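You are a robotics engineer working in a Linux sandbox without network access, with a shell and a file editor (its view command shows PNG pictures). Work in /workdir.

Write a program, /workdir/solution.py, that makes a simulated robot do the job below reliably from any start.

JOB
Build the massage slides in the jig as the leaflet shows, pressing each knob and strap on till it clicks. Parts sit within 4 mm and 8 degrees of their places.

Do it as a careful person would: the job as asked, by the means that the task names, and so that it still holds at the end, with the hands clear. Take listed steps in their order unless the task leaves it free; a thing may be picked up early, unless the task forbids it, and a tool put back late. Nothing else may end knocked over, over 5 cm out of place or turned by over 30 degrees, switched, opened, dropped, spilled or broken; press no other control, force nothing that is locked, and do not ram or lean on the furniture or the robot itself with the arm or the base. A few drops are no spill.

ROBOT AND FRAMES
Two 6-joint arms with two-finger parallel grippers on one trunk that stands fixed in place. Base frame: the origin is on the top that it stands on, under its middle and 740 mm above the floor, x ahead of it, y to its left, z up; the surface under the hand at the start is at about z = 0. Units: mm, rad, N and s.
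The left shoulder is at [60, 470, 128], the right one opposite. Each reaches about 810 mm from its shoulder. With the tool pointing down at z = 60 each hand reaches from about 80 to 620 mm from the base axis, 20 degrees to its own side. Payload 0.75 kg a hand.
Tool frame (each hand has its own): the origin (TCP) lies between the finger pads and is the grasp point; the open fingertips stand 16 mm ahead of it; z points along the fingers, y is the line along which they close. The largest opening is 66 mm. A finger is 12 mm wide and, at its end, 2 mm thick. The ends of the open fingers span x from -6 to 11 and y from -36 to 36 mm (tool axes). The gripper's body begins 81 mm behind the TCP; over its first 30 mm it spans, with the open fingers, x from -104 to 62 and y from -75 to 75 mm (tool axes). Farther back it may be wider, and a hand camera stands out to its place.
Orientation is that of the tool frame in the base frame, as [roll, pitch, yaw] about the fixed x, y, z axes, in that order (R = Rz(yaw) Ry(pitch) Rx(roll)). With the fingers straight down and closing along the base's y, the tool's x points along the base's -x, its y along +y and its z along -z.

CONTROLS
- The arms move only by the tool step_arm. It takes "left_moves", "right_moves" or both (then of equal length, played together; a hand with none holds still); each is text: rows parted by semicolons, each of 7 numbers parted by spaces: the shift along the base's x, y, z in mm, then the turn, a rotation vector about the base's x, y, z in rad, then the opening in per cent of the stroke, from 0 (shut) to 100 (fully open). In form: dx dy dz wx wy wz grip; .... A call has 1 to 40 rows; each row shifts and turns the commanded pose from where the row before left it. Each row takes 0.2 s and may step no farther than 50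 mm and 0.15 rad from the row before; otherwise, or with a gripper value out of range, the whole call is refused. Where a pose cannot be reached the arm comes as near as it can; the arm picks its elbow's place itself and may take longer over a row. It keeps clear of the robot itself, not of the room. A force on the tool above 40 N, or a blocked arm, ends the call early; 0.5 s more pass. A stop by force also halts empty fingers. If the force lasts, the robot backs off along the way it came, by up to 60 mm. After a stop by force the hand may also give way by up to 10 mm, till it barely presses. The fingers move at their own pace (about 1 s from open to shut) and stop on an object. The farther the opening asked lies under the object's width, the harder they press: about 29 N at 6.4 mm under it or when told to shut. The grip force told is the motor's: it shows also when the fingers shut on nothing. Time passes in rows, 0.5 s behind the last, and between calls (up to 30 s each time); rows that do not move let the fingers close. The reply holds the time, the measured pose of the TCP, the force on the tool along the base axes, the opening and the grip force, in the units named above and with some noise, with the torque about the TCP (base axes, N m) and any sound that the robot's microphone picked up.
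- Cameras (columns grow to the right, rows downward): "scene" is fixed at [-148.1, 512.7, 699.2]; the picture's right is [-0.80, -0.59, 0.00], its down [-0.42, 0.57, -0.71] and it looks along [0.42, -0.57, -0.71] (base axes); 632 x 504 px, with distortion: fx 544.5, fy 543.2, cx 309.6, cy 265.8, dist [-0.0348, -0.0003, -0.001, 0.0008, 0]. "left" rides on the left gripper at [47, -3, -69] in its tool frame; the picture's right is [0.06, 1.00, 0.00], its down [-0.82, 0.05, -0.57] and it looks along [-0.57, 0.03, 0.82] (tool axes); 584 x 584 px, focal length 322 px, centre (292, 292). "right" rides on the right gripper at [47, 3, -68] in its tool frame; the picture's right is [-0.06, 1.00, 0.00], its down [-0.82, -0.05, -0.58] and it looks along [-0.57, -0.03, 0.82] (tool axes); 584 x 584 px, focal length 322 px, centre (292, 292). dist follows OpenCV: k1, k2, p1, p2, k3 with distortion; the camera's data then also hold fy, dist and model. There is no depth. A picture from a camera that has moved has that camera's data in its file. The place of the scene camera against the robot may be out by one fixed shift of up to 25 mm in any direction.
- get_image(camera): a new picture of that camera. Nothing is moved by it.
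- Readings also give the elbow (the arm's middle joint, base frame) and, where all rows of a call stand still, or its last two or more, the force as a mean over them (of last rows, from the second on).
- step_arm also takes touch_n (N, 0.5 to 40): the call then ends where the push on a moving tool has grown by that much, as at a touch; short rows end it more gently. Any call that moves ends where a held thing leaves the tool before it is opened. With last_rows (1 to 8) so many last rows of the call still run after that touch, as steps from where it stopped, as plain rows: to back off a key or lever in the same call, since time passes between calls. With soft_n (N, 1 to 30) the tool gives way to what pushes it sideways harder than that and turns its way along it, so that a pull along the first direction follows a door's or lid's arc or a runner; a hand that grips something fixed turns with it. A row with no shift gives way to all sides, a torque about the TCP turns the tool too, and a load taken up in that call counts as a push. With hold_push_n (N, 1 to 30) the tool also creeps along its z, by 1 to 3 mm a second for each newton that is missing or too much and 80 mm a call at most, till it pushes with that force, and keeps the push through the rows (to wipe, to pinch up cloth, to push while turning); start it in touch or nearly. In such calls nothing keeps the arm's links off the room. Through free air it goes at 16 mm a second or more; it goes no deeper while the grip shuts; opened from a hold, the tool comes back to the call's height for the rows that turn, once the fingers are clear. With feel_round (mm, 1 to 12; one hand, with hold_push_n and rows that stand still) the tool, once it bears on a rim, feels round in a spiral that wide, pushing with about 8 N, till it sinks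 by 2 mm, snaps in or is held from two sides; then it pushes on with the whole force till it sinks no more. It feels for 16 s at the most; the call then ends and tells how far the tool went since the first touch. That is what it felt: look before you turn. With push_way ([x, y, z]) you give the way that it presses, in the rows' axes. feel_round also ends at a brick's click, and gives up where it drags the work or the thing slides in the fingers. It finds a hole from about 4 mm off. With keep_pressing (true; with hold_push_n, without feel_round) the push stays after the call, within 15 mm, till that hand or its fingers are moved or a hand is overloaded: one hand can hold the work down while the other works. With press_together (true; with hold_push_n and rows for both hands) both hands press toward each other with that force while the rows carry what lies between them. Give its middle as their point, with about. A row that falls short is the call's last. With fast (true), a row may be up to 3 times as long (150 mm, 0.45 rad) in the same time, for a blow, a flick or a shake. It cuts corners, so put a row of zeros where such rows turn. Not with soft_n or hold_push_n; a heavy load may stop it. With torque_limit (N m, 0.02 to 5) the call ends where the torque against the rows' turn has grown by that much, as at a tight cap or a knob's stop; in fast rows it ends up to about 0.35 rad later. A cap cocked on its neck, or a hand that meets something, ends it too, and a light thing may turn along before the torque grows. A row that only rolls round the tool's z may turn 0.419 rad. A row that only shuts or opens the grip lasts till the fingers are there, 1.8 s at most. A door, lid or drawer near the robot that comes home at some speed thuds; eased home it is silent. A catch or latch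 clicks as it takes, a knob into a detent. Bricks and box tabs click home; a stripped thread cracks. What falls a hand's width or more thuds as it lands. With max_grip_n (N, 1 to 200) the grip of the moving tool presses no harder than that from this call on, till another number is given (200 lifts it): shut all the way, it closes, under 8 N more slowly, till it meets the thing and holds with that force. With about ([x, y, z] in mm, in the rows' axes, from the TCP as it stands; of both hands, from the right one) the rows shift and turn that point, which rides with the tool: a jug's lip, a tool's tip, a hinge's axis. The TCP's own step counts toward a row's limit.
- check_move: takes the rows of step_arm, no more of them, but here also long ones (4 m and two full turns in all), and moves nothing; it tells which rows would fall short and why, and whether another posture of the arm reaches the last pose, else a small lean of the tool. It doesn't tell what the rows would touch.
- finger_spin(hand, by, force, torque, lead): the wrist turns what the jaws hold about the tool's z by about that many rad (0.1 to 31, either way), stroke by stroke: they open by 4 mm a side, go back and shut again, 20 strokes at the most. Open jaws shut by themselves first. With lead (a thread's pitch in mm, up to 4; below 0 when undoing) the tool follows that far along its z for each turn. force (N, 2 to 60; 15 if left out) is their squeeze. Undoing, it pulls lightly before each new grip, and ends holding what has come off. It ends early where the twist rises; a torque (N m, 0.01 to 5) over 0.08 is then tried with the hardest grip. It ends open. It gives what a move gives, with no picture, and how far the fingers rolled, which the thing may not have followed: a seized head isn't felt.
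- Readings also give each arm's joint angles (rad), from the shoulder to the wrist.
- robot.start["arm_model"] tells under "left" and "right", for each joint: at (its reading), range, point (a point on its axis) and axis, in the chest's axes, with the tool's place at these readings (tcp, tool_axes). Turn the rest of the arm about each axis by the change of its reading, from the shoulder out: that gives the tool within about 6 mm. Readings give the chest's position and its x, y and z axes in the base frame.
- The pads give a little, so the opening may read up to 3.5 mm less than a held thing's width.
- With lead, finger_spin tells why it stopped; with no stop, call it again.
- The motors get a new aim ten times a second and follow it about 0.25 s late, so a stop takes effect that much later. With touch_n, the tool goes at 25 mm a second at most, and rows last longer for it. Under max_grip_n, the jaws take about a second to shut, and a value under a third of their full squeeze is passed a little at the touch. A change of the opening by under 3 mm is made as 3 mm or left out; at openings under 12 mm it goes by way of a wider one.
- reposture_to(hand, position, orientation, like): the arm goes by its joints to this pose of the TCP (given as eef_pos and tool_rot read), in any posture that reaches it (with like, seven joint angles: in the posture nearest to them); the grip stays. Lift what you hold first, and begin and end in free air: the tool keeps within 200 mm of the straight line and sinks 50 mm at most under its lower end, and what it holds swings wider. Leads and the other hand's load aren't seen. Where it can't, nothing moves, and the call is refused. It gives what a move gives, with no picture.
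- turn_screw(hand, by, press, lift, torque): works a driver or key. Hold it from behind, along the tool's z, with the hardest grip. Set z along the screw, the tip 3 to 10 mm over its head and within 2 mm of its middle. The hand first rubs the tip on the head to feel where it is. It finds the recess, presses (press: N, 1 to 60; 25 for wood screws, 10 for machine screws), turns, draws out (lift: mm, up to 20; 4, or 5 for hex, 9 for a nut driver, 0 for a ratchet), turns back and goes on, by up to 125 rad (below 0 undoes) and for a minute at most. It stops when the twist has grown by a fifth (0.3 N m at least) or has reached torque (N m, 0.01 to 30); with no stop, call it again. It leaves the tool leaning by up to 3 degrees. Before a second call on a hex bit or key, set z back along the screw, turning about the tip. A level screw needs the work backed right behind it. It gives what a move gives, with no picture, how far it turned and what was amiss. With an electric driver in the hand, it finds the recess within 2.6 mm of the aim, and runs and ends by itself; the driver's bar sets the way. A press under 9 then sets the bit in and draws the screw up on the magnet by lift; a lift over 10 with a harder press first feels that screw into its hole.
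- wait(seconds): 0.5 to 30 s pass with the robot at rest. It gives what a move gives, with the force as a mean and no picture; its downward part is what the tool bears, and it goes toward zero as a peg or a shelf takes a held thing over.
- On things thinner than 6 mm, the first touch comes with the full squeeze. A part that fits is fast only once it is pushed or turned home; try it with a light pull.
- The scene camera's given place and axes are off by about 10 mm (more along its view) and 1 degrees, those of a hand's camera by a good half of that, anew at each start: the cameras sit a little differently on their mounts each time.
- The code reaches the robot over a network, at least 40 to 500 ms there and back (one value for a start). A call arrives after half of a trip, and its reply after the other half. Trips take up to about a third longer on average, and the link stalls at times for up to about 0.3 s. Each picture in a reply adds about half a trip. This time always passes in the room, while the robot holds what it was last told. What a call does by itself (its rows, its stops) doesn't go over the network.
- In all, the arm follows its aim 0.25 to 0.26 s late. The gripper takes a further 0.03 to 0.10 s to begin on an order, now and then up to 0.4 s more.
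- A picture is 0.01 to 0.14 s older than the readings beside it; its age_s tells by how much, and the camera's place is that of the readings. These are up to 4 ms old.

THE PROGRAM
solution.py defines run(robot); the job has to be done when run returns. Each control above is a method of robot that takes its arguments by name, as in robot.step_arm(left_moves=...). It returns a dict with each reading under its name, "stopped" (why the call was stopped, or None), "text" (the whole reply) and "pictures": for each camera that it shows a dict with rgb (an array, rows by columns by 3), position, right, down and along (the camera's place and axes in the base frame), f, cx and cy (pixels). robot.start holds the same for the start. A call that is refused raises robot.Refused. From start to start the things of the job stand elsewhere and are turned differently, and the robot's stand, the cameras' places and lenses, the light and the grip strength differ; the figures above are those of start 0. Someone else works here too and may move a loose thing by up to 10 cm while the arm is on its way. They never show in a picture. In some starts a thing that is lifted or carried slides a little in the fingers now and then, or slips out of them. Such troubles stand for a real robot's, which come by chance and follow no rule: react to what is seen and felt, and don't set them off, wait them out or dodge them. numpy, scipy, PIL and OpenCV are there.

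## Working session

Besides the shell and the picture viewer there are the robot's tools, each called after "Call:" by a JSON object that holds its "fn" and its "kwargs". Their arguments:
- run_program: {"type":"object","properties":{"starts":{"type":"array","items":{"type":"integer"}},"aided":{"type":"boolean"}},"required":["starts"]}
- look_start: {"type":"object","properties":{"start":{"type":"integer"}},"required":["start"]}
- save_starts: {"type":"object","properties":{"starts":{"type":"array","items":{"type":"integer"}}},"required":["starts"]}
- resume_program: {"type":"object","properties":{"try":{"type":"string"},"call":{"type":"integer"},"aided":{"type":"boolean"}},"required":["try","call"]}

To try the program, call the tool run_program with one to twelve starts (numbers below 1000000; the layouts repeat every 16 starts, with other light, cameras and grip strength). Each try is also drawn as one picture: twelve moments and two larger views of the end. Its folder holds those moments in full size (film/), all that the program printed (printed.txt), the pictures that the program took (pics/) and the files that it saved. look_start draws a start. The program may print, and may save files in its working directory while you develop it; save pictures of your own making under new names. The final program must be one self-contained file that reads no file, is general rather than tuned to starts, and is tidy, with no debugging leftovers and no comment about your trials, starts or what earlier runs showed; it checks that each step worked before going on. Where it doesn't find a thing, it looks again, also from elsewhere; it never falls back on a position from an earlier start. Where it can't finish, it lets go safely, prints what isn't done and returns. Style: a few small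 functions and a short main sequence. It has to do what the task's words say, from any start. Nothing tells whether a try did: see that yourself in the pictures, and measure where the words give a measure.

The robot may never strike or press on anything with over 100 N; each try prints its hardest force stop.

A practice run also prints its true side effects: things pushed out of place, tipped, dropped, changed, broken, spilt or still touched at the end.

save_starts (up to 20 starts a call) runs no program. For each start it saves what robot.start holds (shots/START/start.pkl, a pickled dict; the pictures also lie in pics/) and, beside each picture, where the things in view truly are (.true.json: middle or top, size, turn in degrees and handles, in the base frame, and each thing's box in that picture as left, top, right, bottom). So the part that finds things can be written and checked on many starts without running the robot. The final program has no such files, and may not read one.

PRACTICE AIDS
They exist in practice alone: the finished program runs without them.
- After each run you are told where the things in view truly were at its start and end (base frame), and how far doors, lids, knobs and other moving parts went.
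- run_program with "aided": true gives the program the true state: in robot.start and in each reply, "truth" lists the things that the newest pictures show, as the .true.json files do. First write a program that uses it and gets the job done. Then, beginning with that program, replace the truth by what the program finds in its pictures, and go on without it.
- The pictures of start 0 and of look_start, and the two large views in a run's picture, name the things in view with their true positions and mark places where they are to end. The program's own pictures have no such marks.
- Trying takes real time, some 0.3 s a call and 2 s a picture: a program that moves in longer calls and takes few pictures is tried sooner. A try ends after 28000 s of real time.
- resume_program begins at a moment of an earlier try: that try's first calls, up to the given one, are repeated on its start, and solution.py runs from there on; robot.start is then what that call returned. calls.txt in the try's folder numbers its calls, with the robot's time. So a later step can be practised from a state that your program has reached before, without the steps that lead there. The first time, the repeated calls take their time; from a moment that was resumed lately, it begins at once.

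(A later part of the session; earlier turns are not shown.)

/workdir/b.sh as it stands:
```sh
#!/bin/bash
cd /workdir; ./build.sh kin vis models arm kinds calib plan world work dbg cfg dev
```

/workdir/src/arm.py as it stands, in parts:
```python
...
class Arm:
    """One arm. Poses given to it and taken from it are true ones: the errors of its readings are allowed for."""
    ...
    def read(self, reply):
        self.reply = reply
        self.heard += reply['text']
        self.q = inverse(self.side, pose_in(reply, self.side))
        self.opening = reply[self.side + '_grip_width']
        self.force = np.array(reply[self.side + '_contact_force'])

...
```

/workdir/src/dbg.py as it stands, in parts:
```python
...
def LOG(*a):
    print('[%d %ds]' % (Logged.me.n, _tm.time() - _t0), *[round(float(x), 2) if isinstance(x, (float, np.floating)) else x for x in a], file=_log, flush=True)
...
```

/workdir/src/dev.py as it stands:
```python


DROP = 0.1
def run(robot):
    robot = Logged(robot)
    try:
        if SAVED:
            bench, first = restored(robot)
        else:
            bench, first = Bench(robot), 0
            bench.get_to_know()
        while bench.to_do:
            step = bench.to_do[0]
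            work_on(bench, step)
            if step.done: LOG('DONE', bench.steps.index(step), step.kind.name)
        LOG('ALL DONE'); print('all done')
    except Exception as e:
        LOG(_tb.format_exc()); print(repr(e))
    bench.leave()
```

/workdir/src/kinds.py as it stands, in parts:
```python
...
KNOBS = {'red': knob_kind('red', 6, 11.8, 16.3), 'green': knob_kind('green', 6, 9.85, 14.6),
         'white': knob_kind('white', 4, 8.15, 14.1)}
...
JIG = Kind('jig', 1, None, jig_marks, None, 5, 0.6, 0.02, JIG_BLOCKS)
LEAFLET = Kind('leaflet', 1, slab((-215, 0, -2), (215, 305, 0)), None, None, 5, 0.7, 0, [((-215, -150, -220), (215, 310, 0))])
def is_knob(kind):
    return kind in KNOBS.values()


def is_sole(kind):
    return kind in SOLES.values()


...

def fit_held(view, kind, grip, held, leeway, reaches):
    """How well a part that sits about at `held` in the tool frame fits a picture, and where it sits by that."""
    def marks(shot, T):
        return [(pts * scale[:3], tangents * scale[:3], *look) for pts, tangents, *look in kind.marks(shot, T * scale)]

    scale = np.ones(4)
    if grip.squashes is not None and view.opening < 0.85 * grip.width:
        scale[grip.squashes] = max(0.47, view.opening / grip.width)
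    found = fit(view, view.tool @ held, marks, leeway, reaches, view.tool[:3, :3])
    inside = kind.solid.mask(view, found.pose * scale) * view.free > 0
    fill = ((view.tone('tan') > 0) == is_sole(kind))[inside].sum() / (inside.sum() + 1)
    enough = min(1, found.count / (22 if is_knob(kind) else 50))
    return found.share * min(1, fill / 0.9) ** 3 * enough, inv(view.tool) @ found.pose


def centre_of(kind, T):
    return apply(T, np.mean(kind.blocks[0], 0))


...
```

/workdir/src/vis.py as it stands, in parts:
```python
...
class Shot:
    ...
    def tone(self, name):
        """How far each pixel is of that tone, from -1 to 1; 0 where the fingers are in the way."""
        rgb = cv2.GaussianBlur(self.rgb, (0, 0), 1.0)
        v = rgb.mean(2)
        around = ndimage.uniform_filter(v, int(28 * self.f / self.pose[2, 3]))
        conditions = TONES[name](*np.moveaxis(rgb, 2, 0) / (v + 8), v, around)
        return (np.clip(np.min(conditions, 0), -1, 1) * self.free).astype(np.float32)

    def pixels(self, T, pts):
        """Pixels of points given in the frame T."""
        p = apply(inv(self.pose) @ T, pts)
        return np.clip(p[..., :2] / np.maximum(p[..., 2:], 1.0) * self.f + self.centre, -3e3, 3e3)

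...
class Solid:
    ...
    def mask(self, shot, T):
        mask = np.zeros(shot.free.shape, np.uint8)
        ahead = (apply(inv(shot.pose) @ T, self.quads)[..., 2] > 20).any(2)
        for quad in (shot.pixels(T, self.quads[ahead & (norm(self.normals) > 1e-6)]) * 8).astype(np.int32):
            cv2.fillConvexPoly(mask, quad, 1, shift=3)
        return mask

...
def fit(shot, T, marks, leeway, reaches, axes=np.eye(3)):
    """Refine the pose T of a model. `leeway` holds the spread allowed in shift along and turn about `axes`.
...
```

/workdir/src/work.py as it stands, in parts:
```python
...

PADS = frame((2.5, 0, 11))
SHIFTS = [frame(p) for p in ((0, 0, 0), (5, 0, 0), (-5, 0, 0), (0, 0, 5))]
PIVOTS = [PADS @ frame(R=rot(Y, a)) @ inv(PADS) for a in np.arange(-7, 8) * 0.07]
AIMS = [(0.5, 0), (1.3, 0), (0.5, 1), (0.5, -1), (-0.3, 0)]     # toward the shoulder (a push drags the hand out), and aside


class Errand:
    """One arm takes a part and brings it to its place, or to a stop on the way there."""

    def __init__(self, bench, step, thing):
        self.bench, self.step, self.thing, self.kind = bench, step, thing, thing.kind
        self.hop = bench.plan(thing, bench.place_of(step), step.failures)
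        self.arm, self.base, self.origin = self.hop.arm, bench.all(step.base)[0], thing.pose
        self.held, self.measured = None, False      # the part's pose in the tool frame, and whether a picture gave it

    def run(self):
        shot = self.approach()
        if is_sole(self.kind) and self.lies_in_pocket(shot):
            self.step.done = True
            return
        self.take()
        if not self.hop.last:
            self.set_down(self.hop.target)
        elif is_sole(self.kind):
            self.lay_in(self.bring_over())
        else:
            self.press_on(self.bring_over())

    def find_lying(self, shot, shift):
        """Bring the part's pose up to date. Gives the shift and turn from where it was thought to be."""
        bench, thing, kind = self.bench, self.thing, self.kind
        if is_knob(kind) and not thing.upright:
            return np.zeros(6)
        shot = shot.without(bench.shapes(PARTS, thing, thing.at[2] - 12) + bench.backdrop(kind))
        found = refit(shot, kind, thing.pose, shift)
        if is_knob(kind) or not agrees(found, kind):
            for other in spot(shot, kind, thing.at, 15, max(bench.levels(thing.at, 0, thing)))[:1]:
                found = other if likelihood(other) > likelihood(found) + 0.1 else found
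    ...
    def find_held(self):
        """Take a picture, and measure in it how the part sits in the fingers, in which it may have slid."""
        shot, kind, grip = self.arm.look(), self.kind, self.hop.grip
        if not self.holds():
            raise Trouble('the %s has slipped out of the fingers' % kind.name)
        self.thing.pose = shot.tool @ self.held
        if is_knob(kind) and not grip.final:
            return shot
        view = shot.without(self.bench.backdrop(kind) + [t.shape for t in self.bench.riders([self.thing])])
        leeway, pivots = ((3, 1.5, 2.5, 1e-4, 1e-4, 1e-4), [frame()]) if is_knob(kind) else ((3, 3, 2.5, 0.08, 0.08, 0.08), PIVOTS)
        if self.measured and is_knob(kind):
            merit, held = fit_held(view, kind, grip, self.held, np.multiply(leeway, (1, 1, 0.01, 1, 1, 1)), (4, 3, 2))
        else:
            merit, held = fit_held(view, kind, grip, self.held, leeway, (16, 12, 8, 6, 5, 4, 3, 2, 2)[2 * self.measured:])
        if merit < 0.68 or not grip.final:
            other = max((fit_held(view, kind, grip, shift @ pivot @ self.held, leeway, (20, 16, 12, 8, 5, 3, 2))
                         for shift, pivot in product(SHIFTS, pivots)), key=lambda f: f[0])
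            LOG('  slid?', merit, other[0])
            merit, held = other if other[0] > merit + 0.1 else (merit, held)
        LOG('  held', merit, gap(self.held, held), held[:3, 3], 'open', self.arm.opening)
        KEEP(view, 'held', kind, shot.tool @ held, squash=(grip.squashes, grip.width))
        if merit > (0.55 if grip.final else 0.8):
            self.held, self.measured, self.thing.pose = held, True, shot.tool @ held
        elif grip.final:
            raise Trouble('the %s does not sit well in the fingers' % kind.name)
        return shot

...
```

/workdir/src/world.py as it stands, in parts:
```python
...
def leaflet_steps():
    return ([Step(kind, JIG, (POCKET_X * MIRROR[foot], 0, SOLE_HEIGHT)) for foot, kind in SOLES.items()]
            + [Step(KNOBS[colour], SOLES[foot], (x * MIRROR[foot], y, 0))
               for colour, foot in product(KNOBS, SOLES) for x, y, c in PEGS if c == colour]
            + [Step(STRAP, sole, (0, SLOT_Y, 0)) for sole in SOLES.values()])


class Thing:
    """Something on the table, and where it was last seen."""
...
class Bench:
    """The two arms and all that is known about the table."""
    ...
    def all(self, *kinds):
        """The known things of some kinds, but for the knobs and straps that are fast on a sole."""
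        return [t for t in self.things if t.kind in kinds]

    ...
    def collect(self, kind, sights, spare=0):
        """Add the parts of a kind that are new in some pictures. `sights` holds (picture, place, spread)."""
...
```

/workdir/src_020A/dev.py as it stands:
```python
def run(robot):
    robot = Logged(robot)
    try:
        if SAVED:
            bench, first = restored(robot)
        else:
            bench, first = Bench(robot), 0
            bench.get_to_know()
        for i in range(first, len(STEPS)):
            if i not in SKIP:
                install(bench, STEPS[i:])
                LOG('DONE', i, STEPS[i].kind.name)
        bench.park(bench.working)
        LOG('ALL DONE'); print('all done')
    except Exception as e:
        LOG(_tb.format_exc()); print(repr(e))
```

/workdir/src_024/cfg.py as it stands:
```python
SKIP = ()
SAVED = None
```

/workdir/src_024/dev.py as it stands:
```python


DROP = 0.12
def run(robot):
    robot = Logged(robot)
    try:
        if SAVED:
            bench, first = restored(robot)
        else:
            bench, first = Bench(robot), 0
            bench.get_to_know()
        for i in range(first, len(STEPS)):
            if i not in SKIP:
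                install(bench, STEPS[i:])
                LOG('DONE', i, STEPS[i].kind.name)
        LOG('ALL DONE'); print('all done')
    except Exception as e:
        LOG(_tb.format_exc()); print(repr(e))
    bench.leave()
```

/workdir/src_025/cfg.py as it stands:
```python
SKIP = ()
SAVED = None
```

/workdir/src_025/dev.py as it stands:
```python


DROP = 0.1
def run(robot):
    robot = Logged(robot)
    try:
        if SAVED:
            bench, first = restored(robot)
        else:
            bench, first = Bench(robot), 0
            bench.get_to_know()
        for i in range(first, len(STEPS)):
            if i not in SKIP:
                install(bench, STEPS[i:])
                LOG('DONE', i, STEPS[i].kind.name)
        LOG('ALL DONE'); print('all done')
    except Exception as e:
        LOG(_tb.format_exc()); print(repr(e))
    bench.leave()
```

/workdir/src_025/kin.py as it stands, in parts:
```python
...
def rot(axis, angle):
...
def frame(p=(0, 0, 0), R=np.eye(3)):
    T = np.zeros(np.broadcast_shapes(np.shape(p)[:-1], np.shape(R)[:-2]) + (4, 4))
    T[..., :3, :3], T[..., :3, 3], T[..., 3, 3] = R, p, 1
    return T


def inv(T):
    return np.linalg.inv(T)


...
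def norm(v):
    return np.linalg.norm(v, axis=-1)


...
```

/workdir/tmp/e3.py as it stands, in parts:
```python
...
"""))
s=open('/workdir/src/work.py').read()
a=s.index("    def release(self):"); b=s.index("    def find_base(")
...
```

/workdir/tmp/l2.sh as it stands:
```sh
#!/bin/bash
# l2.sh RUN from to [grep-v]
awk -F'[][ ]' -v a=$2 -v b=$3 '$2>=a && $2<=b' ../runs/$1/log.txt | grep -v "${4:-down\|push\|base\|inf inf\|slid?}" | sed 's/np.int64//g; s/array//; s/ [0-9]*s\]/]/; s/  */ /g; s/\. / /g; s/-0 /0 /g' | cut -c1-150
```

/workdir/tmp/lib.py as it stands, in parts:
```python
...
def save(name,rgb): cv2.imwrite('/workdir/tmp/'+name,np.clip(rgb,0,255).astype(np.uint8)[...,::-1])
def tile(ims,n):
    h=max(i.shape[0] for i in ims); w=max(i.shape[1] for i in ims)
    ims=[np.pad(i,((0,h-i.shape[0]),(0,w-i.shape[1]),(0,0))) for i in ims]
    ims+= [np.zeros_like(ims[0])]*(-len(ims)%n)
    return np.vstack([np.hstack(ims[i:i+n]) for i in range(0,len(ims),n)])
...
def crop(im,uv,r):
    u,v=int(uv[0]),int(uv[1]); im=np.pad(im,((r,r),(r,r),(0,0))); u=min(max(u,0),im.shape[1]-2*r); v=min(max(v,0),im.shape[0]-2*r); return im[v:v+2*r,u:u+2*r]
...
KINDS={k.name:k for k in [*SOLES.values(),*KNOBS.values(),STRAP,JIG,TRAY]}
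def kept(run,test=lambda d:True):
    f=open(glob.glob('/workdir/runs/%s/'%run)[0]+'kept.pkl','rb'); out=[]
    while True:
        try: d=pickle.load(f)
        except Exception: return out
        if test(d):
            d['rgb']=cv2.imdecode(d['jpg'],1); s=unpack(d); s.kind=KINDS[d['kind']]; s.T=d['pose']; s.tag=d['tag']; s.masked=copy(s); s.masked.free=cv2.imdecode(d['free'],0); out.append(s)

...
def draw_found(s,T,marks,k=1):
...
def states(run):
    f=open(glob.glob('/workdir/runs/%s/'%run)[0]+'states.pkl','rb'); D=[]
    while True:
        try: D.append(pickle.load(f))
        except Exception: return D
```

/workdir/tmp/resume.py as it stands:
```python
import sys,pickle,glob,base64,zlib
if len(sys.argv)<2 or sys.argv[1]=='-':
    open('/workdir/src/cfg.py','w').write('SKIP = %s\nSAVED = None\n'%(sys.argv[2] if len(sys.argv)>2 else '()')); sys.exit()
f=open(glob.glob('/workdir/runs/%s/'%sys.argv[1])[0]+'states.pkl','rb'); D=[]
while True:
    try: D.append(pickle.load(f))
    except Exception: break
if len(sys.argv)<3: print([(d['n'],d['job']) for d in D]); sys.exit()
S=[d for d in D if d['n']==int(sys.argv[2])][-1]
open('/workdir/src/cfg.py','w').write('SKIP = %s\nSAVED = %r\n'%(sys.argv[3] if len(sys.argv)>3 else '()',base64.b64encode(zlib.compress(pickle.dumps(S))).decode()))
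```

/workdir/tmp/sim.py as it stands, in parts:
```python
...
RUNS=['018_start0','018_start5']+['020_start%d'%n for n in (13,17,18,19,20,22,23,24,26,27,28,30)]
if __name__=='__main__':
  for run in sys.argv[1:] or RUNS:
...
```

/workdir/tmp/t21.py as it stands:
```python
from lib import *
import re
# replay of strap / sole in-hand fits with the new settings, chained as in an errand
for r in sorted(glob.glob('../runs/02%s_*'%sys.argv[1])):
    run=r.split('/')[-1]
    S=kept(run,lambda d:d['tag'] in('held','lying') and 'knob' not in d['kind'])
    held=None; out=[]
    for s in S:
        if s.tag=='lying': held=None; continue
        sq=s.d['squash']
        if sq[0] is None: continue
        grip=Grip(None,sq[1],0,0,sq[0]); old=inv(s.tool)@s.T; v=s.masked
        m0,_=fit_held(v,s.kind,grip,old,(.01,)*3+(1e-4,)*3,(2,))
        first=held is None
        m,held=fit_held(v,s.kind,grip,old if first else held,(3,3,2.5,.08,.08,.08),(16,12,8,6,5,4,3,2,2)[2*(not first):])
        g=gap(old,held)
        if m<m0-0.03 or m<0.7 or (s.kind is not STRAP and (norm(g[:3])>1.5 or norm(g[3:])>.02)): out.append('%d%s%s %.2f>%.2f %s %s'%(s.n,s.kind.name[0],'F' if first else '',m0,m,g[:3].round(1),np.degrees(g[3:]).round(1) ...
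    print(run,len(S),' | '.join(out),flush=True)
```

View /workdir/tmp/m.png

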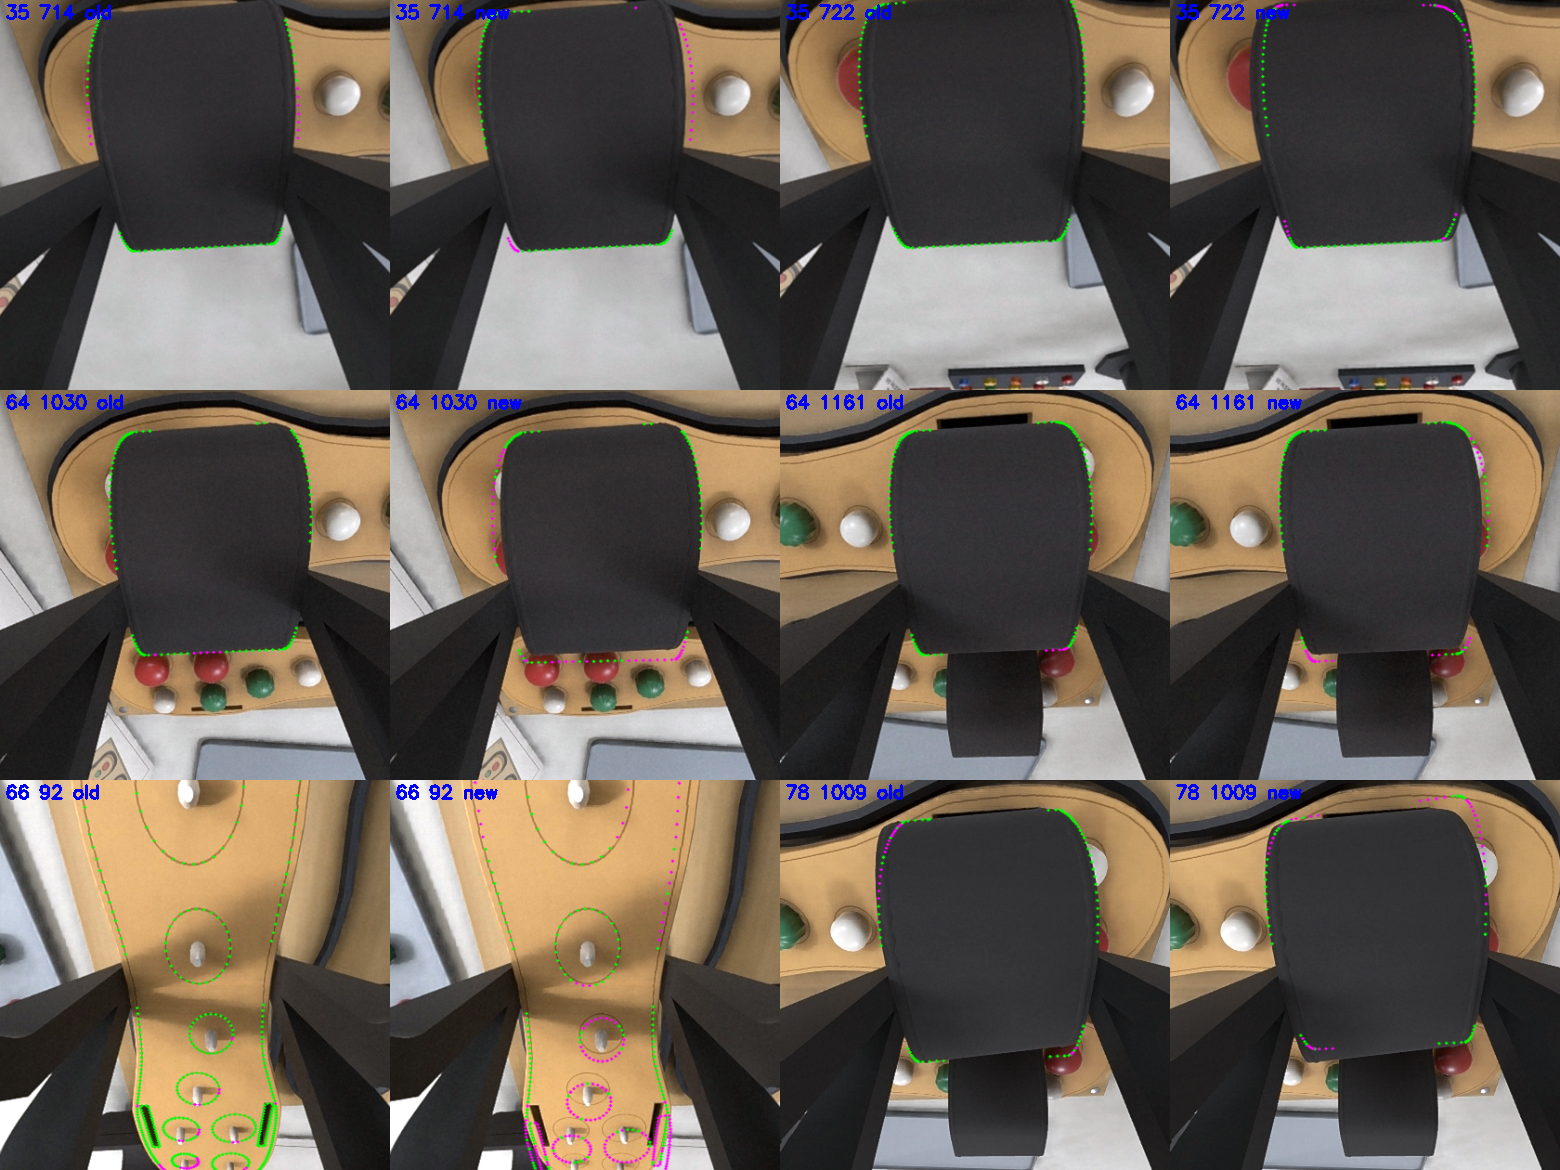

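```bash
cd /workdir/tmp; cat > e2.py <<'EOF'
from sub import sub
s=open('/workdir/src/kinds.py').read()
a=s.index('def fit_held('); b=s.index('def centre_of(')
s=s[:a]+s[b:]
s+='''

PADS = frame((2.5, 0, 11))
SHIFTS = [frame(p) for p in ((0, 0, 0), (5, 0, 0), (-5, 0, 0), (0, 0, 5))]
PIVOTS = [PADS @ frame(R=rot(Y, a)) @ inv(PADS) for a in np.arange(-7, 8) * 0.07]


def fit_held(view, kind, grip, held, leeway, reaches):
    """How well a part that sits about at `held` in the tool frame fits a picture, and where it sits by that fit."""
    def marks(shot, T):
        return [(pts * scale[:3], tangents * scale[:3], *look) for pts, tangents, *look in kind.marks(shot, T * scale)]

    scale = np.ones(4)
    if grip.squashes is not None and view.opening < 0.85 * grip.width:
        scale[grip.squashes] = max(0.47, view.opening / grip.width)
    found = fit(view, view.tool @ held, marks, leeway, reaches, view.tool[:3, :3])
    inside = kind.solid.mask(view, found.pose * scale) * view.free > 0
    fill = ((view.tone('tan') > 0) == is_sole(kind))[inside].sum() / (inside.sum() + 1)
    enough = min(1, found.count / (22 if is_knob(kind) else 50))
    return found.share * min(1, fill / 0.9) ** 3 * enough, inv(view.tool) @ found.pose


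def spot_held(view, kind, grip, held, measured):
    """The best such fit of a part that may have slid in the fingers. A knob's depth in them is measured only once."""
    leeway, slides, good = (3, 3, 2.5, 0.08, 0.08, 0.08), [a @ b for a, b in product(SHIFTS, PIVOTS)], 0.92
    first = leeway, (16, 12, 8, 6, 5, 4, 3, 2, 2)[2 * measured:]
    if is_knob(kind):
        leeway, slides, good = (3, 1.5, 2.5, 1e-4, 1e-4, 1e-4), SHIFTS, 0.68
        first = ((3, 1.5, 0.03, 1e-4, 1e-4, 1e-4), (4, 3, 2)) if measured else (leeway, first[1])
    merit, pose = fit_held(view, kind, grip, held, *first)
    if merit > good and grip.final:
        return merit, pose
    other = max((fit_held(view, kind, grip, slide @ held, leeway, (20, 16, 12, 8, 5, 4, 3, 2)) for slide in slides),
                key=lambda f: f[0])
    LOG('  slid?', merit, other[0])
    return other if other[0] > merit + 0.08 else (merit, pose)
'''
open('/workdir/src/kinds.py','w').write(s)
s=open('/workdir/src/work.py').read()
a=s.index('        leeway, pivots = '); b=s.index("        LOG('  held'")
s=s[:a]+'        merit, held = spot_held(view, kind, grip, self.held, self.measured)\n'+s[b:]
a=s.index('PADS = '); b=s.index("AIMS = ")
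s=s[:a]+s[b:]
open('/workdir/src/work.py','w').write(s)
s=open('t21.py').read()
s=s.replace("m,held=fit_held(v,s.kind,grip,old if first else held,(3,3,2.5,.08,.08,.08),(16,12,8,6,5,4,3,2,2)[2*(not first):])","m,held=spot_held(v,s.kind,grip,old if first else held,not first)")
s=s.replace("m<m0-0.03 or m<0.7","m<m0-0.03 or m<0.85")
open('t21.py','w').write(s)
EOF
python3 e2.py; time (python3 t21.py 3 > o1.txt &  python3 t21.py 5 > o2.txt; wait); cat o1.txt o2.txt | sed 's/  */ /g' | cut -c1-700
```

```text
023_start32 35 122l 0.78>1.00 [ 0.6 -0.4 -3.3] [-2.4 -3.6 -0.5] | 125l 0.84>1.00 [ 0.6 -0.4 -3.4] [-2. -3.7 -0.5]
023_start34 32 96r 0.85>0.85 [ 0. 0.1 -0.1] [ 0. -0. 0.]
023_start35 30 
023_start37 30 561sF 0.80>0.81 [ 0.1 -0. 0.7] [-0.1 -1.3 -0.1]
023_start38 14 
023_start39 31 739s 0.99>0.91 [ 0.1 -0.3 0.4] [-0.2 0.7 0.3]
023_start41 26 
023_start42 26 
023_start44 16 
023_start45 38 117lF 0.83>0.84 [-0. -0. 0.] [-0. 0. 0.] | 120l 0.80>0.81 [-0. -0. 0.] [ 0. -0. 0.]
023_start46 38 
023_start47 35 736s 0.96>0.93 [-0.3 -0.7 0.6] [-0.9 0.2 0.2]
025_start64 41 125lF 0.80>0.80 [ 0. 0. -0.] [ 0. 0. -0.] | 128l 0.85>0.85 [-0. 0.1 -0.1] [ 0. 0. -0.] | 132l 0.85>0.85 [-0. 0.1 -0.1] [ 0. 0. -0.]
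025_start65 100 755sF 0.94>0.90 [-0. -0.1 0.5] [-0.1 1. -0. ] | 757s 0.81>0.83 [-0.4 -0.2 -0. ] [-0.2 1.3 -0.1] | 853s 1.00>0.96 [-0.5 0. 0.1] [0. 1.2 0. ] | 1116s 0.97>0.91 [ 0. 0.1 -0. ] [ 0.1 -0.3 0.2]
025_start66 22 205lF 0.74>0.74 [-0. -0. -0.] [0. 0. 0.] | 210l 0.75>0.76 [ 0. 0.6 -0.2] [0. 0.1 0. ] | 215l 0.79>0.81 [ 0. 0.7 -0.3] [ 0.1 -0. 0. ]
025_start67 36 
025_start69 34 
025_start70 36 
025_start71 37 877sF 0.64>0.80 [-1.1 0.5 -0.1] [ 0.6 3.6 -0.2]
025_start73 28 
025_start75 13 
025_start76 33 110rF 0.83>0.83 [ 0. -0. -0.] [-0. 0. -0.]
025_start77 37 195lF 0.77>0.77 [-0. 0. -0.] [ 0. -0. 0.] | 197l 0.79>0.80 [-0. 0.1 -0.1] [ 0. 0. -0.] | 200l 0.75>0.76 [ 0. -0.2 0.1] [-0. -0. 0.]
025_start78 72 1003sF 0.79>0.78 [0.1 1.8 0.2] [ 1.5 -0.9 1.4]
real	4m25.178s
user	6m15.801s
sys	0m2.331s
```

```bash
cd /workdir/tmp; cat > t23.py <<'EOF'
from lib import *
K={**KINDS,'leaflet':LEAFLET}
def bench_at(D):
    b=Bench.__new__(Bench); b.dice=np.random.default_rng(0); b.arms=[]; b.misses=[]; b.steps=leaflet_steps()
    for v in D['arms']: a=Arm.__new__(Arm); vars(a).update(v); b.arms.append(a)
    b.things=[Thing(K[t[0]],t[1]) for t in D['things'] if t[2] is None or 'sole' in t[0]]; b.jig=b.all(JIG)[0]
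    for i,s in enumerate(b.steps): s.done=D['steps'][i][0] if 'steps' in D else i<D['job']
    return b
if __name__=='__main__':
  ims=[]; tot=0
  for r in sorted(glob.glob('../runs/025_*')):
    run=r.split('/')[-1]; DD=states(run)
    if run[-2:] in('66','75'): continue
    for s in kept(run,lambda d:d['tag']=='inspect')[:8]:
        b=bench_at([D for D in DD if D['n']<=s.n][-1]); at=centre_of(s.kind,s.T); old=list(b.things); tot+=1
        near=[t for t in b.all(*KNOBS.values()) if norm(t.at-at)<45]; b.things=[t for t in b.things if t not in near]
        for kind in KNOBS.values(): b.collect(kind,[(s,at,56)],spare=1)
        for t in b.things:
            if t not in old and not any(o.kind is t.kind and norm(o.at-t.at)<12 for o in old):
                print(run,s.n,t.kind.name,t.at,'missing' if len([o for o in old if o.kind is t.kind])+sum(x.done and x.kind is t.kind for x in b.steps)<t.kind.count else 'SPARE',flush=True)
                im=crop(draw_found(s,t.pose,t.kind.marks,k=2),s.pixels(t.pose,(0,0,5))*2,110); cv2.putText(im,'%s %d'%(run[9:],s.n),(5,18),0,0.6,(0,0,255),2); ims.append(im)
  print(tot)
  if ims: save('m.png',tile(ims,7))
EOF
time python3 t23.py
```

```text
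46
real	2m20.889s
user	2m18.954s
sys	0m0.937s
```

```bash
cd /workdir
python3 tmp/resume.py 025_start65 | tr -d ' ' | cut -c300-; cd tmp; ./l2.sh 025_start65 725 790 "base\|inf inf\|down\|push\|slid" | head -50
```

```text
),(887,18),(911,18),(941,18),(963,18),(987,18),(1012,18),(1034,18),(1052,18),(1078,18),(1103,18),(1140,18),(1164,18),(1186,18),(1209,18),(1231,18),(1256,18),(1281,18),(1299,18),(1323,18)]
[728] lying strap 0.92 210 [-16.69 45.34 13.5 1.57 0.12 0.09] truth None
[728] TROUBLE the strap has been moved
[728] plan strap 702 cost 1.15 7.99 grip ((1), (52)) to 590 [ 470 -492.77 13 ] 0.0
[730] lying strap 0.99 168 [ 0.37 0.36 0.93 0 -0.01 0.01] truth None
[733] gripped 4.2 [2.8 1 5.5] [ 0.09 0.59 -0.67 0 0 0 ]
[735] held 1.0 [ 0.24 1.24 1.5 0 0.06 -0.03] [ -3.72 -37.54 24.38] open 4.2
[737] held 1.0 [ 0.02 -0.03 0.03 0 0 0 ] [ -3.76 -37.52 24.38] open 4.2
[748] lying strap 0.99 179 [ 0.4 0.83 -0.56 0 0 -0.01] truth None
[748] plan strap 2 cost 0.29 0.78 grip ((1), (0)) to 1 [ 359.96 -109.3 31.16] -90.2
[750] lying strap 0.93 150 [-0.62 0.17 -0.91 0 -0.01 0 ] truth None
[753] gripped 22.3 [0.6 0.2 4.1] [ 0.36 -0.9 1.99 0 0 0 ]
[755] held 0.93 [ 0.13 -0.36 1.3 -0.01 0.01 0 ] [ 1.87 0.24 59.07] open 22.3
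[757] held 0.81 [ 0.32 -0.13 0 0 0 0 ] [ 1.55 0.11 59.07] open 22.3
[757] TROUBLE the right sole is not seen under the strap
[770] plan strap 2 cost 4.41 1.02 grip ((1), (1)) to 1 [ 359.96 -109.3 31.16] -90.2
[770] plan strap 702 cost 4.41 1.02 grip ((1), (1)) to 1 [ 359.96 -109.3 31.16] -90.2
[772] lying strap 0.18 27 [-2.64 3.71 -0.17 0 0 -0.08] truth None
[772] TROUBLE the strap is not where it was
[772] hunt ['strap'] [ 470.85 -491.45 0 ]
[774] found strap [ 470.88 -466.85 35.43] up 1.0 0.99 163 truth None
[774] plan strap 2 cost 3.14 2.13 grip ((1), (1)) to 1 [ 359.96 -109.3 31.16] -90.2
[774] plan strap 702 cost 3.14 2.13 grip ((1), (1)) to 1 [ 359.96 -109.3 31.16] -90.2
[776] lying strap 0.95 146 [-0.1 -0.33 -0.37 -0.01 -0.01 0 ] truth None
[781] gripped 23.3 [-4.8 0.1 0.9] [-0.98 0.03 -0.43 0 0.01 -0.01]
[783] held 1.0 [ 0.2 -0.43 -0.41 0 0.01 0 ] [11.7 -0.14 60.89] open 23.3
[785] held 1.0 [ 0.27 -0.03 0.06 0 0 0 ] [11.42 -0.18 60.89] open 23.3
[785] TROUBLE the right sole is not seen under the strap
```

```bash
cd /workdir; python3 tmp/resume.py 025_start65 748; sed -i 's/^DROP = .*/DROP = 0/' src/dev.py; ./b.sh
```

```text
(no output)
```

Call:
{"fn": "resume_program", "kwargs": {"try": "025_start65", "call": 748, "aided": true}}

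```text
start 65: the program ran to its end; ended at 2051 s after 210 calls; force stops 0; side effects: none; picture: runs/026_start65/film.png
truly, at the start (base frame, mm): left-foot massage sole middle [266.0, 386.0, 15.0], turned -58.0 degrees; right-foot massage sole middle [249.0, -486.0, 15.0], turned 162.0 degrees; large red knob middle [245.0, 142.0, 12.0], turned -77.0 degrees; ribbed green knob middle [292.0, 153.0, 11.0], turned -77.0 degrees; small white knob middle [235.0, 189.0, 11.0], turned -77.0 degrees; ribbed green knob middle [188.0, 179.0, 11.0], turned -77.0 degrees; large red knob middle [152.0, 121.0, 12.0], turned -77.0 degrees; ribbed green knob middle [199.0, 132.0, 11.0], turned -77.0 degrees; large red knob middle [282.0, 200.0, 12.0], turned -77.0 degrees; small white knob middle [141.0, 168.0, 11.0], turned -77.0 degrees; sandal strap middle [567.0, 186.0, 26.0], turned 121.0 degrees; large red knob middle [312.0, -289.0, 12.0], turned -95.0 degrees; ribbed green knob middle [220.0, -232.0, 11.0], turned -95.0 degrees; small white knob middle [216.0, -280.0, 11.0], turned -95.0 degrees; ribbed green knob middle [268.0, -236.0, 11.0], turned -95.0 degrees; large red knob middle [264.0, -284.0, 12.0], turned -95.0 degrees
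truly, at the end (base frame, mm): left-foot massage sole middle [319.0, 6.0, 24.0], turned -89.0 degrees; right-foot massage sole middle [320.0, -105.0, 24.0], turned -90.0 degrees; large red knob middle [362.0, -11.0, 39.0], turned 161.0 degrees; ribbed green knob middle [362.0, 23.0, 39.0], turned -62.0 degrees; small white knob middle [399.0, 25.0, 38.0], turned -61.0 degrees; ribbed green knob middle [261.0, 5.0, 39.0], turned -60.0 degrees; large red knob middle [225.0, 5.0, 39.0], turned -77.0 degrees; ribbed green knob middle [328.0, 10.0, 39.0], turned -74.0 degrees; large red knob middle [403.0, -9.0, 39.0], turned -61.0 degrees; small white knob middle [295.0, 2.0, 38.0], turned -46.0 degrees; sandal strap middle [360.0, 6.0, 53.0], turned -89.0 degrees; large red knob middle [363.0, -88.0, 39.0], turned -78.0 degrees; ribbed green knob middle [262.0, -105.0, 39.0], turned -128.0 degrees; small white knob middle [296.0, -101.0, 38.0], turned -77.0 degrees; ribbed green knob middle [329.0, -109.0, 39.0], turned -82.0 degrees; large red knob middle [226.0, -105.0, 39.0], turned 179.0 degrees
Trying again: the right sole is not seen under the strap.
Trying again: the right sole is not where it was.
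Trying again: the strap did not click.
all done
```

```bash
cd /workdir/tmp; ./l2.sh 026_start65 748 2000 "inf inf\|slid" | head -120
```

```text
[748] plan strap 2 cost 0.03 0.16 grip ((1), (0)) to 1 [ 359.96 -109.3 31.16] -90.2
[750] lying strap 0.99 156 [-0.28 0.21 -0.95 0 -0.02 0 ] truth None
[755] gripped 23.1 [-4.9 -0.9 0.3] [-0.47 0.34 -0.92 0 0 0 ]
[757] held 1.0 [-0.2 0.64 -1.01 0 0.02 0 ] [ 2.58 0.09 61.75] open 23.1
[759] held 0.96 [-0.27 -0.05 0.2 0 0 0 ] [ 2.84 0.04 61.55] open 23.1
[759] base 0.33 60 [-1.39 4.82 -7.43 0 -0.01 0.01]
[759] TROUBLE the right sole is not seen under the strap
[763] down 20 [-0.94 -0.32 20.94] [1.6 0.7 2.3]
[764] down 15 [-0.34 0.46 13.36] [ 1.4 -1.8 2.7]
[765] down 10 [-1.49 0.46 8.24] [-6.5 1.2 -1.5]
[766] down 6 [0.42 0.35 6.98] [1.8 0 2.7]
[767] down 3 [0.24 0.03 3.93] [ 1.1 -0.1 2.6]
[768] down 0 [ 1.06 -0.26 0.2 ] [1.2 0 2.2]
[771] plan right sole 2 cost 0.23 0.24 grip ((1), (0)) to 1 [ 318.7 -108.13 31.54] -89.94
[774] lying right sole 0.18 47 [-1.31 0.31 1.08 -0.03 -0.03 -0.01] truth (([ 33.59, -24.84, 9.62]), 0)
[774] TROUBLE the right sole is not where it was
[774] hunt ['right sole'] [ 319.42 -109.18 0 ]
[776] found right sole [ 352.16 -134.34 27.38] up 1.0 0.86 268 truth (([0.84, 1.34, 3.62]), 0)
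[776] plan right sole 2 cost 0.75 0.75 grip ((1), (0)) to 1 [ 318.7 -108.13 31.54] -89.94
[778] lying right sole 0.92 238 [-0.04 -0.42 -0.39 0 0 0 ] truth (([1.22, 1.24, 4 ]), 0)
[778] seated 1.0 96 [26.82 32.64 6.44 0 -0.01 -0.09]
[782] gripped 57.8 [-0.4 1 8.8] [ 0.17 -0.36 1 0 0 0 ]
[784] held 0.95 [-0.14 0.73 0.52 0 0 0 ] [-40.12 0.77 3.01] open 58.0
[786] held 0.97 [ 0 -0.04 -0.02 0 0 0 ] [-40.08 0.76 3.03] open 58.0
[786] base 1.0 23 [-1.27 0.85 0.63 0 0 0 ]
[790] held 0.93 [0 0.02 -0.03 0 0 0 ] [-40.1 0.77 3.06] open 58.0
[790] base 1.0 38 [-1.73 -0.14 -0.01 -0.01 0 0 ]
[791] down 10 [ 1.02 -0.46 10.31] [-3.8 -5.9 -1.5]
[792] down 7.5 [0.65 0.5 8.19] [0.1 0.6 0.4]
[793] down 4 [-0.43 0.6 4.74] [0.6 0.9 1.3]
[794] down 0 [-0.19 0.98 3.41] [-1 -0.8 3.1]
[795] down -3 [ 0.13 0.97 -0.34] [-0.4 1.1 10 ]
[799] lying right sole 0.95 246 [-0.73 0.53 -0.45 0 0 0 ] truth (([0.87, 0.69, 3.82]), 0)
[799] seated 0.93 136 [-1.21 0.03 -0.96 0 -0.01 0 ]
[799] DONE 0 right sole
[799] plan strap 2 cost 0.55 1.03 grip ((1), (0)) to 1 [ 359.62 -105.77 31.22] -90.2
[801] lying strap 1.0 167 [ 0.24 -0.24 -0.08 0 -0.01 0 ] truth None
[804] gripped 23.1 [ 1.2 -0.4 6.4] [ 0.14 -0.35 1.3 0 0 0 ]
[806] held 1.0 [ 0.04 -0.36 0.59 0.01 0.03 0 ] [ 2.55 0.68 59.72] open 23.1
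[809] held 0.97 [ 0.37 0.19 0.52 0 -0.04 0 ] [ 2.16 0.86 59.21] open 50.4
[809] base 1.0 129 [ 0.91 0.06 0.33 0 0 0 ]
[812] held 0.93 [-0.01 -0.08 0.19 0 -0.01 0 ] [ 2.17 0.79 59.02] open 50.8
[812] base 1.0 120 [-0.04 -0.19 -0.28 0 0 0 ]
[813] down 15.5 [ 0.77 0.54 16.07] [ 4.1 5 -1 ]
[814] down 13.5 [ 0.4 -0.52 14.72] [6 6.3 2.1]
[815] down 11.0 [ 0.53 0.21 14.95] [6.2 6.4 3.5]
[816] down 8.5 [-0.5 -0.73 8.21] [-4.4 -6 -0.3]
[817] down 6.0 [ 0.14 -0.3 4.7 ] [1.4 1.6 1.8]
[818] down 3.5 [ 0.13 -0.63 3.8 ] [-3.2 -4.6 -0.5]
[819] down 1.0 [ 0.29 -0.14 2.31] [0.1 1.5 5.1]
[820] push [ 0.16 -0.16 1.3 ] [-1.5 -2 6.9]
[821] push [-0.1 -0.25 1.11] [-1.2 -1.2 10.3]
[822] push [-0.27 0.49 0.82] [ 1.1 3.7 17.3]
[823] push [-0.49 0.44 0.64] [ 0.5 0.4 18.5]
[824] said: ['heard: snap']
[824] push [-0.36 1.41 -0.35] [ 5.6 4.9 21.8]
[827] DONE 18 strap
[827] plan strap 2 cost inf 0.59 grip ((0), (0)) to 1 [358.33 2.32 31.2 ] -89.76
[827] plan strap 702 cost 1.18 14.51 grip ((0), (9)) to 238 [288 388.95 25.8 ] 90.0
[832] lying strap 0.99 195 [ 3.54 1.3 1.04 0 0 0.01] truth (([ 1.73, 2.21, -2.6 ]), 90)
[839] gripped 4.2 [-3.9 2.8 1.3] [-0.39 -0.82 0.42 0 0 0 ]
[841] held 1.0 [-1.39 0.53 0.95 0 0.05 0 ] [ 20.54 -42.54 26.1 ] open 4.2
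[844] held 1.0 [0 -0.14 -0.02 0 0 0 ] [ 20.56 -42.55 26.24] open 4.2
[845] down 20 [-0.52 -0.4 21.25] [1.3 1.1 2.8]
[846] down 14 [-0.46 -0.27 14.37] [ 1.3 -1 3 ]
[847] down 10 [ 0.03 -0.34 10.26] [ 1.3 -0.5 2.6]
[848] down 6 [ 0.57 -0.13 6.25] [ 0.9 -1.8 2.7]
[849] down 3 [1.1 0.26 2.63] [ 1.2 -1.6 2.5]
[850] down 0 [1.11 0.3 1.64] [ 0.2 0.3 13.5]
[851] down -3 [1.26 0.2 1.27] [-2.6 1.7 23.4]
[855] lying strap 0.99 187 [-0.58 -0.13 -0.01 0 -0.01 0 ] truth (([ 3.25, 3.53, -1.17]), 90)
[855] plan strap 2 cost inf 0.59 grip ((0), (0)) to 1 [358.33 2.32 31.2 ] -89.76
[855] plan strap 702 cost 1.02 7.39 grip ((0), (52)) to 342 [470 228.95 13 ] 150.0
[857] lying strap 0.98 169 [-0.04 0.37 -0.26 0 0.01 0 ] truth (([ 3.52, 3.44, -1.59]), 90)
[862] gripped 4.2 [1.9 0.8 5.7] [ 0.23 0.2 0.86 0 0 0 ]
[864] held 1.0 [ 0.18 2.09 3.23 0.02 0.07 -0.05] [ -4.54 -37.59 21.55] open 4.2
[867] held 1.0 [ 0.02 0.64 0.06 0 -0.01 0 ] [ -4.16 -37.54 21.04] open 4.2
[868] down 20 [-0.32 -0.81 18.51] [2 0.8 2 ]
[869] down 14 [-1.02 -0.59 12.09] [-0.5 -0.1 1.3]
[870] down 10 [ 0.67 -0.21 9.74] [ 3.8 -0.9 1.7]
[871] down 6 [ 0.58 -0.17 6.16] [-10.9 2.2 0.5]
[872] down 3 [0.17 0.08 4.25] [ 4 -1 1.9]
[873] down 0 [-0.23 0.23 2.6 ] [-5.4 1.9 4.2]
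[874] down -3 [-0.12 0.13 2.56] [-10.9 3.9 7.7]
[878] lying strap 0.98 130 [ 0.2 -1.44 0.55 0 0 -0.01] truth (([ 2.7 , 3.23, -2.62]), 0)
[878] plan strap 2 cost 0.05 0.59 grip ((0), (0)) to 1 [358.33 2.32 31.2 ] -89.76
[882] lying strap 1.0 154 [ 0.45 0.39 -1.09 0 -0.02 0.01] truth (([ 2.57, 2.91, -1.53]), 0)
[887] gripped 23.1 [-7.8 2.7 -0.4] [-0.14 0.11 -0.95 0 0.01 0 ]
[889] held 1.0 [-0.72 0.65 -0.51 0.02 0 0 ] [ 2.5 0.91 61.2 ] open 23.1
[894] held 0.98 [ 0.09 0.96 0.24 0.02 -0.03 0 ] [ 2.41 1.86 60.94] open 50.8
[894] base 1.0 136 [-0.76 -0.25 0.07 0 0 0 ]
[896] held 0.98 [ 0.01 -0.04 0.02 0 0 0 ] [ 2.4 1.82 60.92] open 50.8
[896] base 1.0 126 [ 0.07 -0.07 -0.02 0 0 0 ]
[897] down 15.5 [-0.76 -0.23 15.57] [ 7.1 -12.2 1.5]
[898] down 13.5 [-0.12 0 15.54] [ 2.8 -4.7 0 ]
[899] down 11.0 [-0.31 0.3 13.93] [ 5.8 -11 1.6]
[900] down 8.5 [ 0.64 0.57 11.37] [ 6.9 -11.7 4 ]
[901] down 6.0 [1.2 0.35 9.28] [ 4.9 -8.8 1.8]
[902] down 3.5 [ 1.21 -0.11 7 ] [ 6.3 -8.4 2 ]
[903] down 1.0 [ 1.46 -0.21 3.09] [ 4.8 -8.3 3.3]
[904] push [ 1.49 -0.22 2.98] [ 8 -10.6 5.7]
[905] push [ 1.41 -0.21 2.96] [ 3.5 -5.9 5.8]
[906] push [ 1.31 -0.21 2.85] [ 3.9 -6.7 6.7]
[907] push [ 0.88 -0.12 2.48] [ 3.8 -4.7 8.8]
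[908] push [ 0.77 -0.95 1.46] [ 0.9 -1 9.3]
[909] push [ 0.64 -0.53 1.26] [ 5.2 -5.6 15.2]
[910] push [ 0.74 -0.43 1.16] [ 5.3 -5.7 17.9]
[911] push [ 0.62 -0.35 1.09] [ 8.7 -11.1 24.1]
[912] push [ 0.94 -0.58 0.72] [ 11.6 -15.6 28.2]
[912] TROUBLE the strap did not click
[916] down 20 [-0.01 -0.9 23.34] [ 7.3 -4.5 0.3]
[917] down 15 [-0.33 0.34 11.2 ] [-7.9 4.5 -1.3]
[918] down 10 [ 1.85 -0.2 11 ] [2.5 0.4 2 ]
[919] down 6 [ 1.76 -0.69 7.1 ] [ 2.3 -0.6 3 ]
[920] down 3 [ 1.81 -0.76 4.3 ] [ 2.1 -0.4 3.7]
[921] down 0 [ 1.88 -0.68 1.52] [ 1.7 -0.6 3.6]
[924] plan strap 2 cost 0.67 0.76 grip ((0), (1)) to 1 [358.02 3 31.23] -89.78
[926] lying strap 0.95 147 [ 0.44 -0.97 -1.4 0 0 0 ] truth (([ 2.87, 2.69, -1.66]), 0)
[933] gripped 23.3 [-4 3.1 -0.1] [-0.44 -0.32 -0.64 0 0.01 0 ]
[935] held 1.0 [-0.12 -0.11 -0.96 0.01 0.04 0 ] [10.81 0.64 61.69] open 23.3
```

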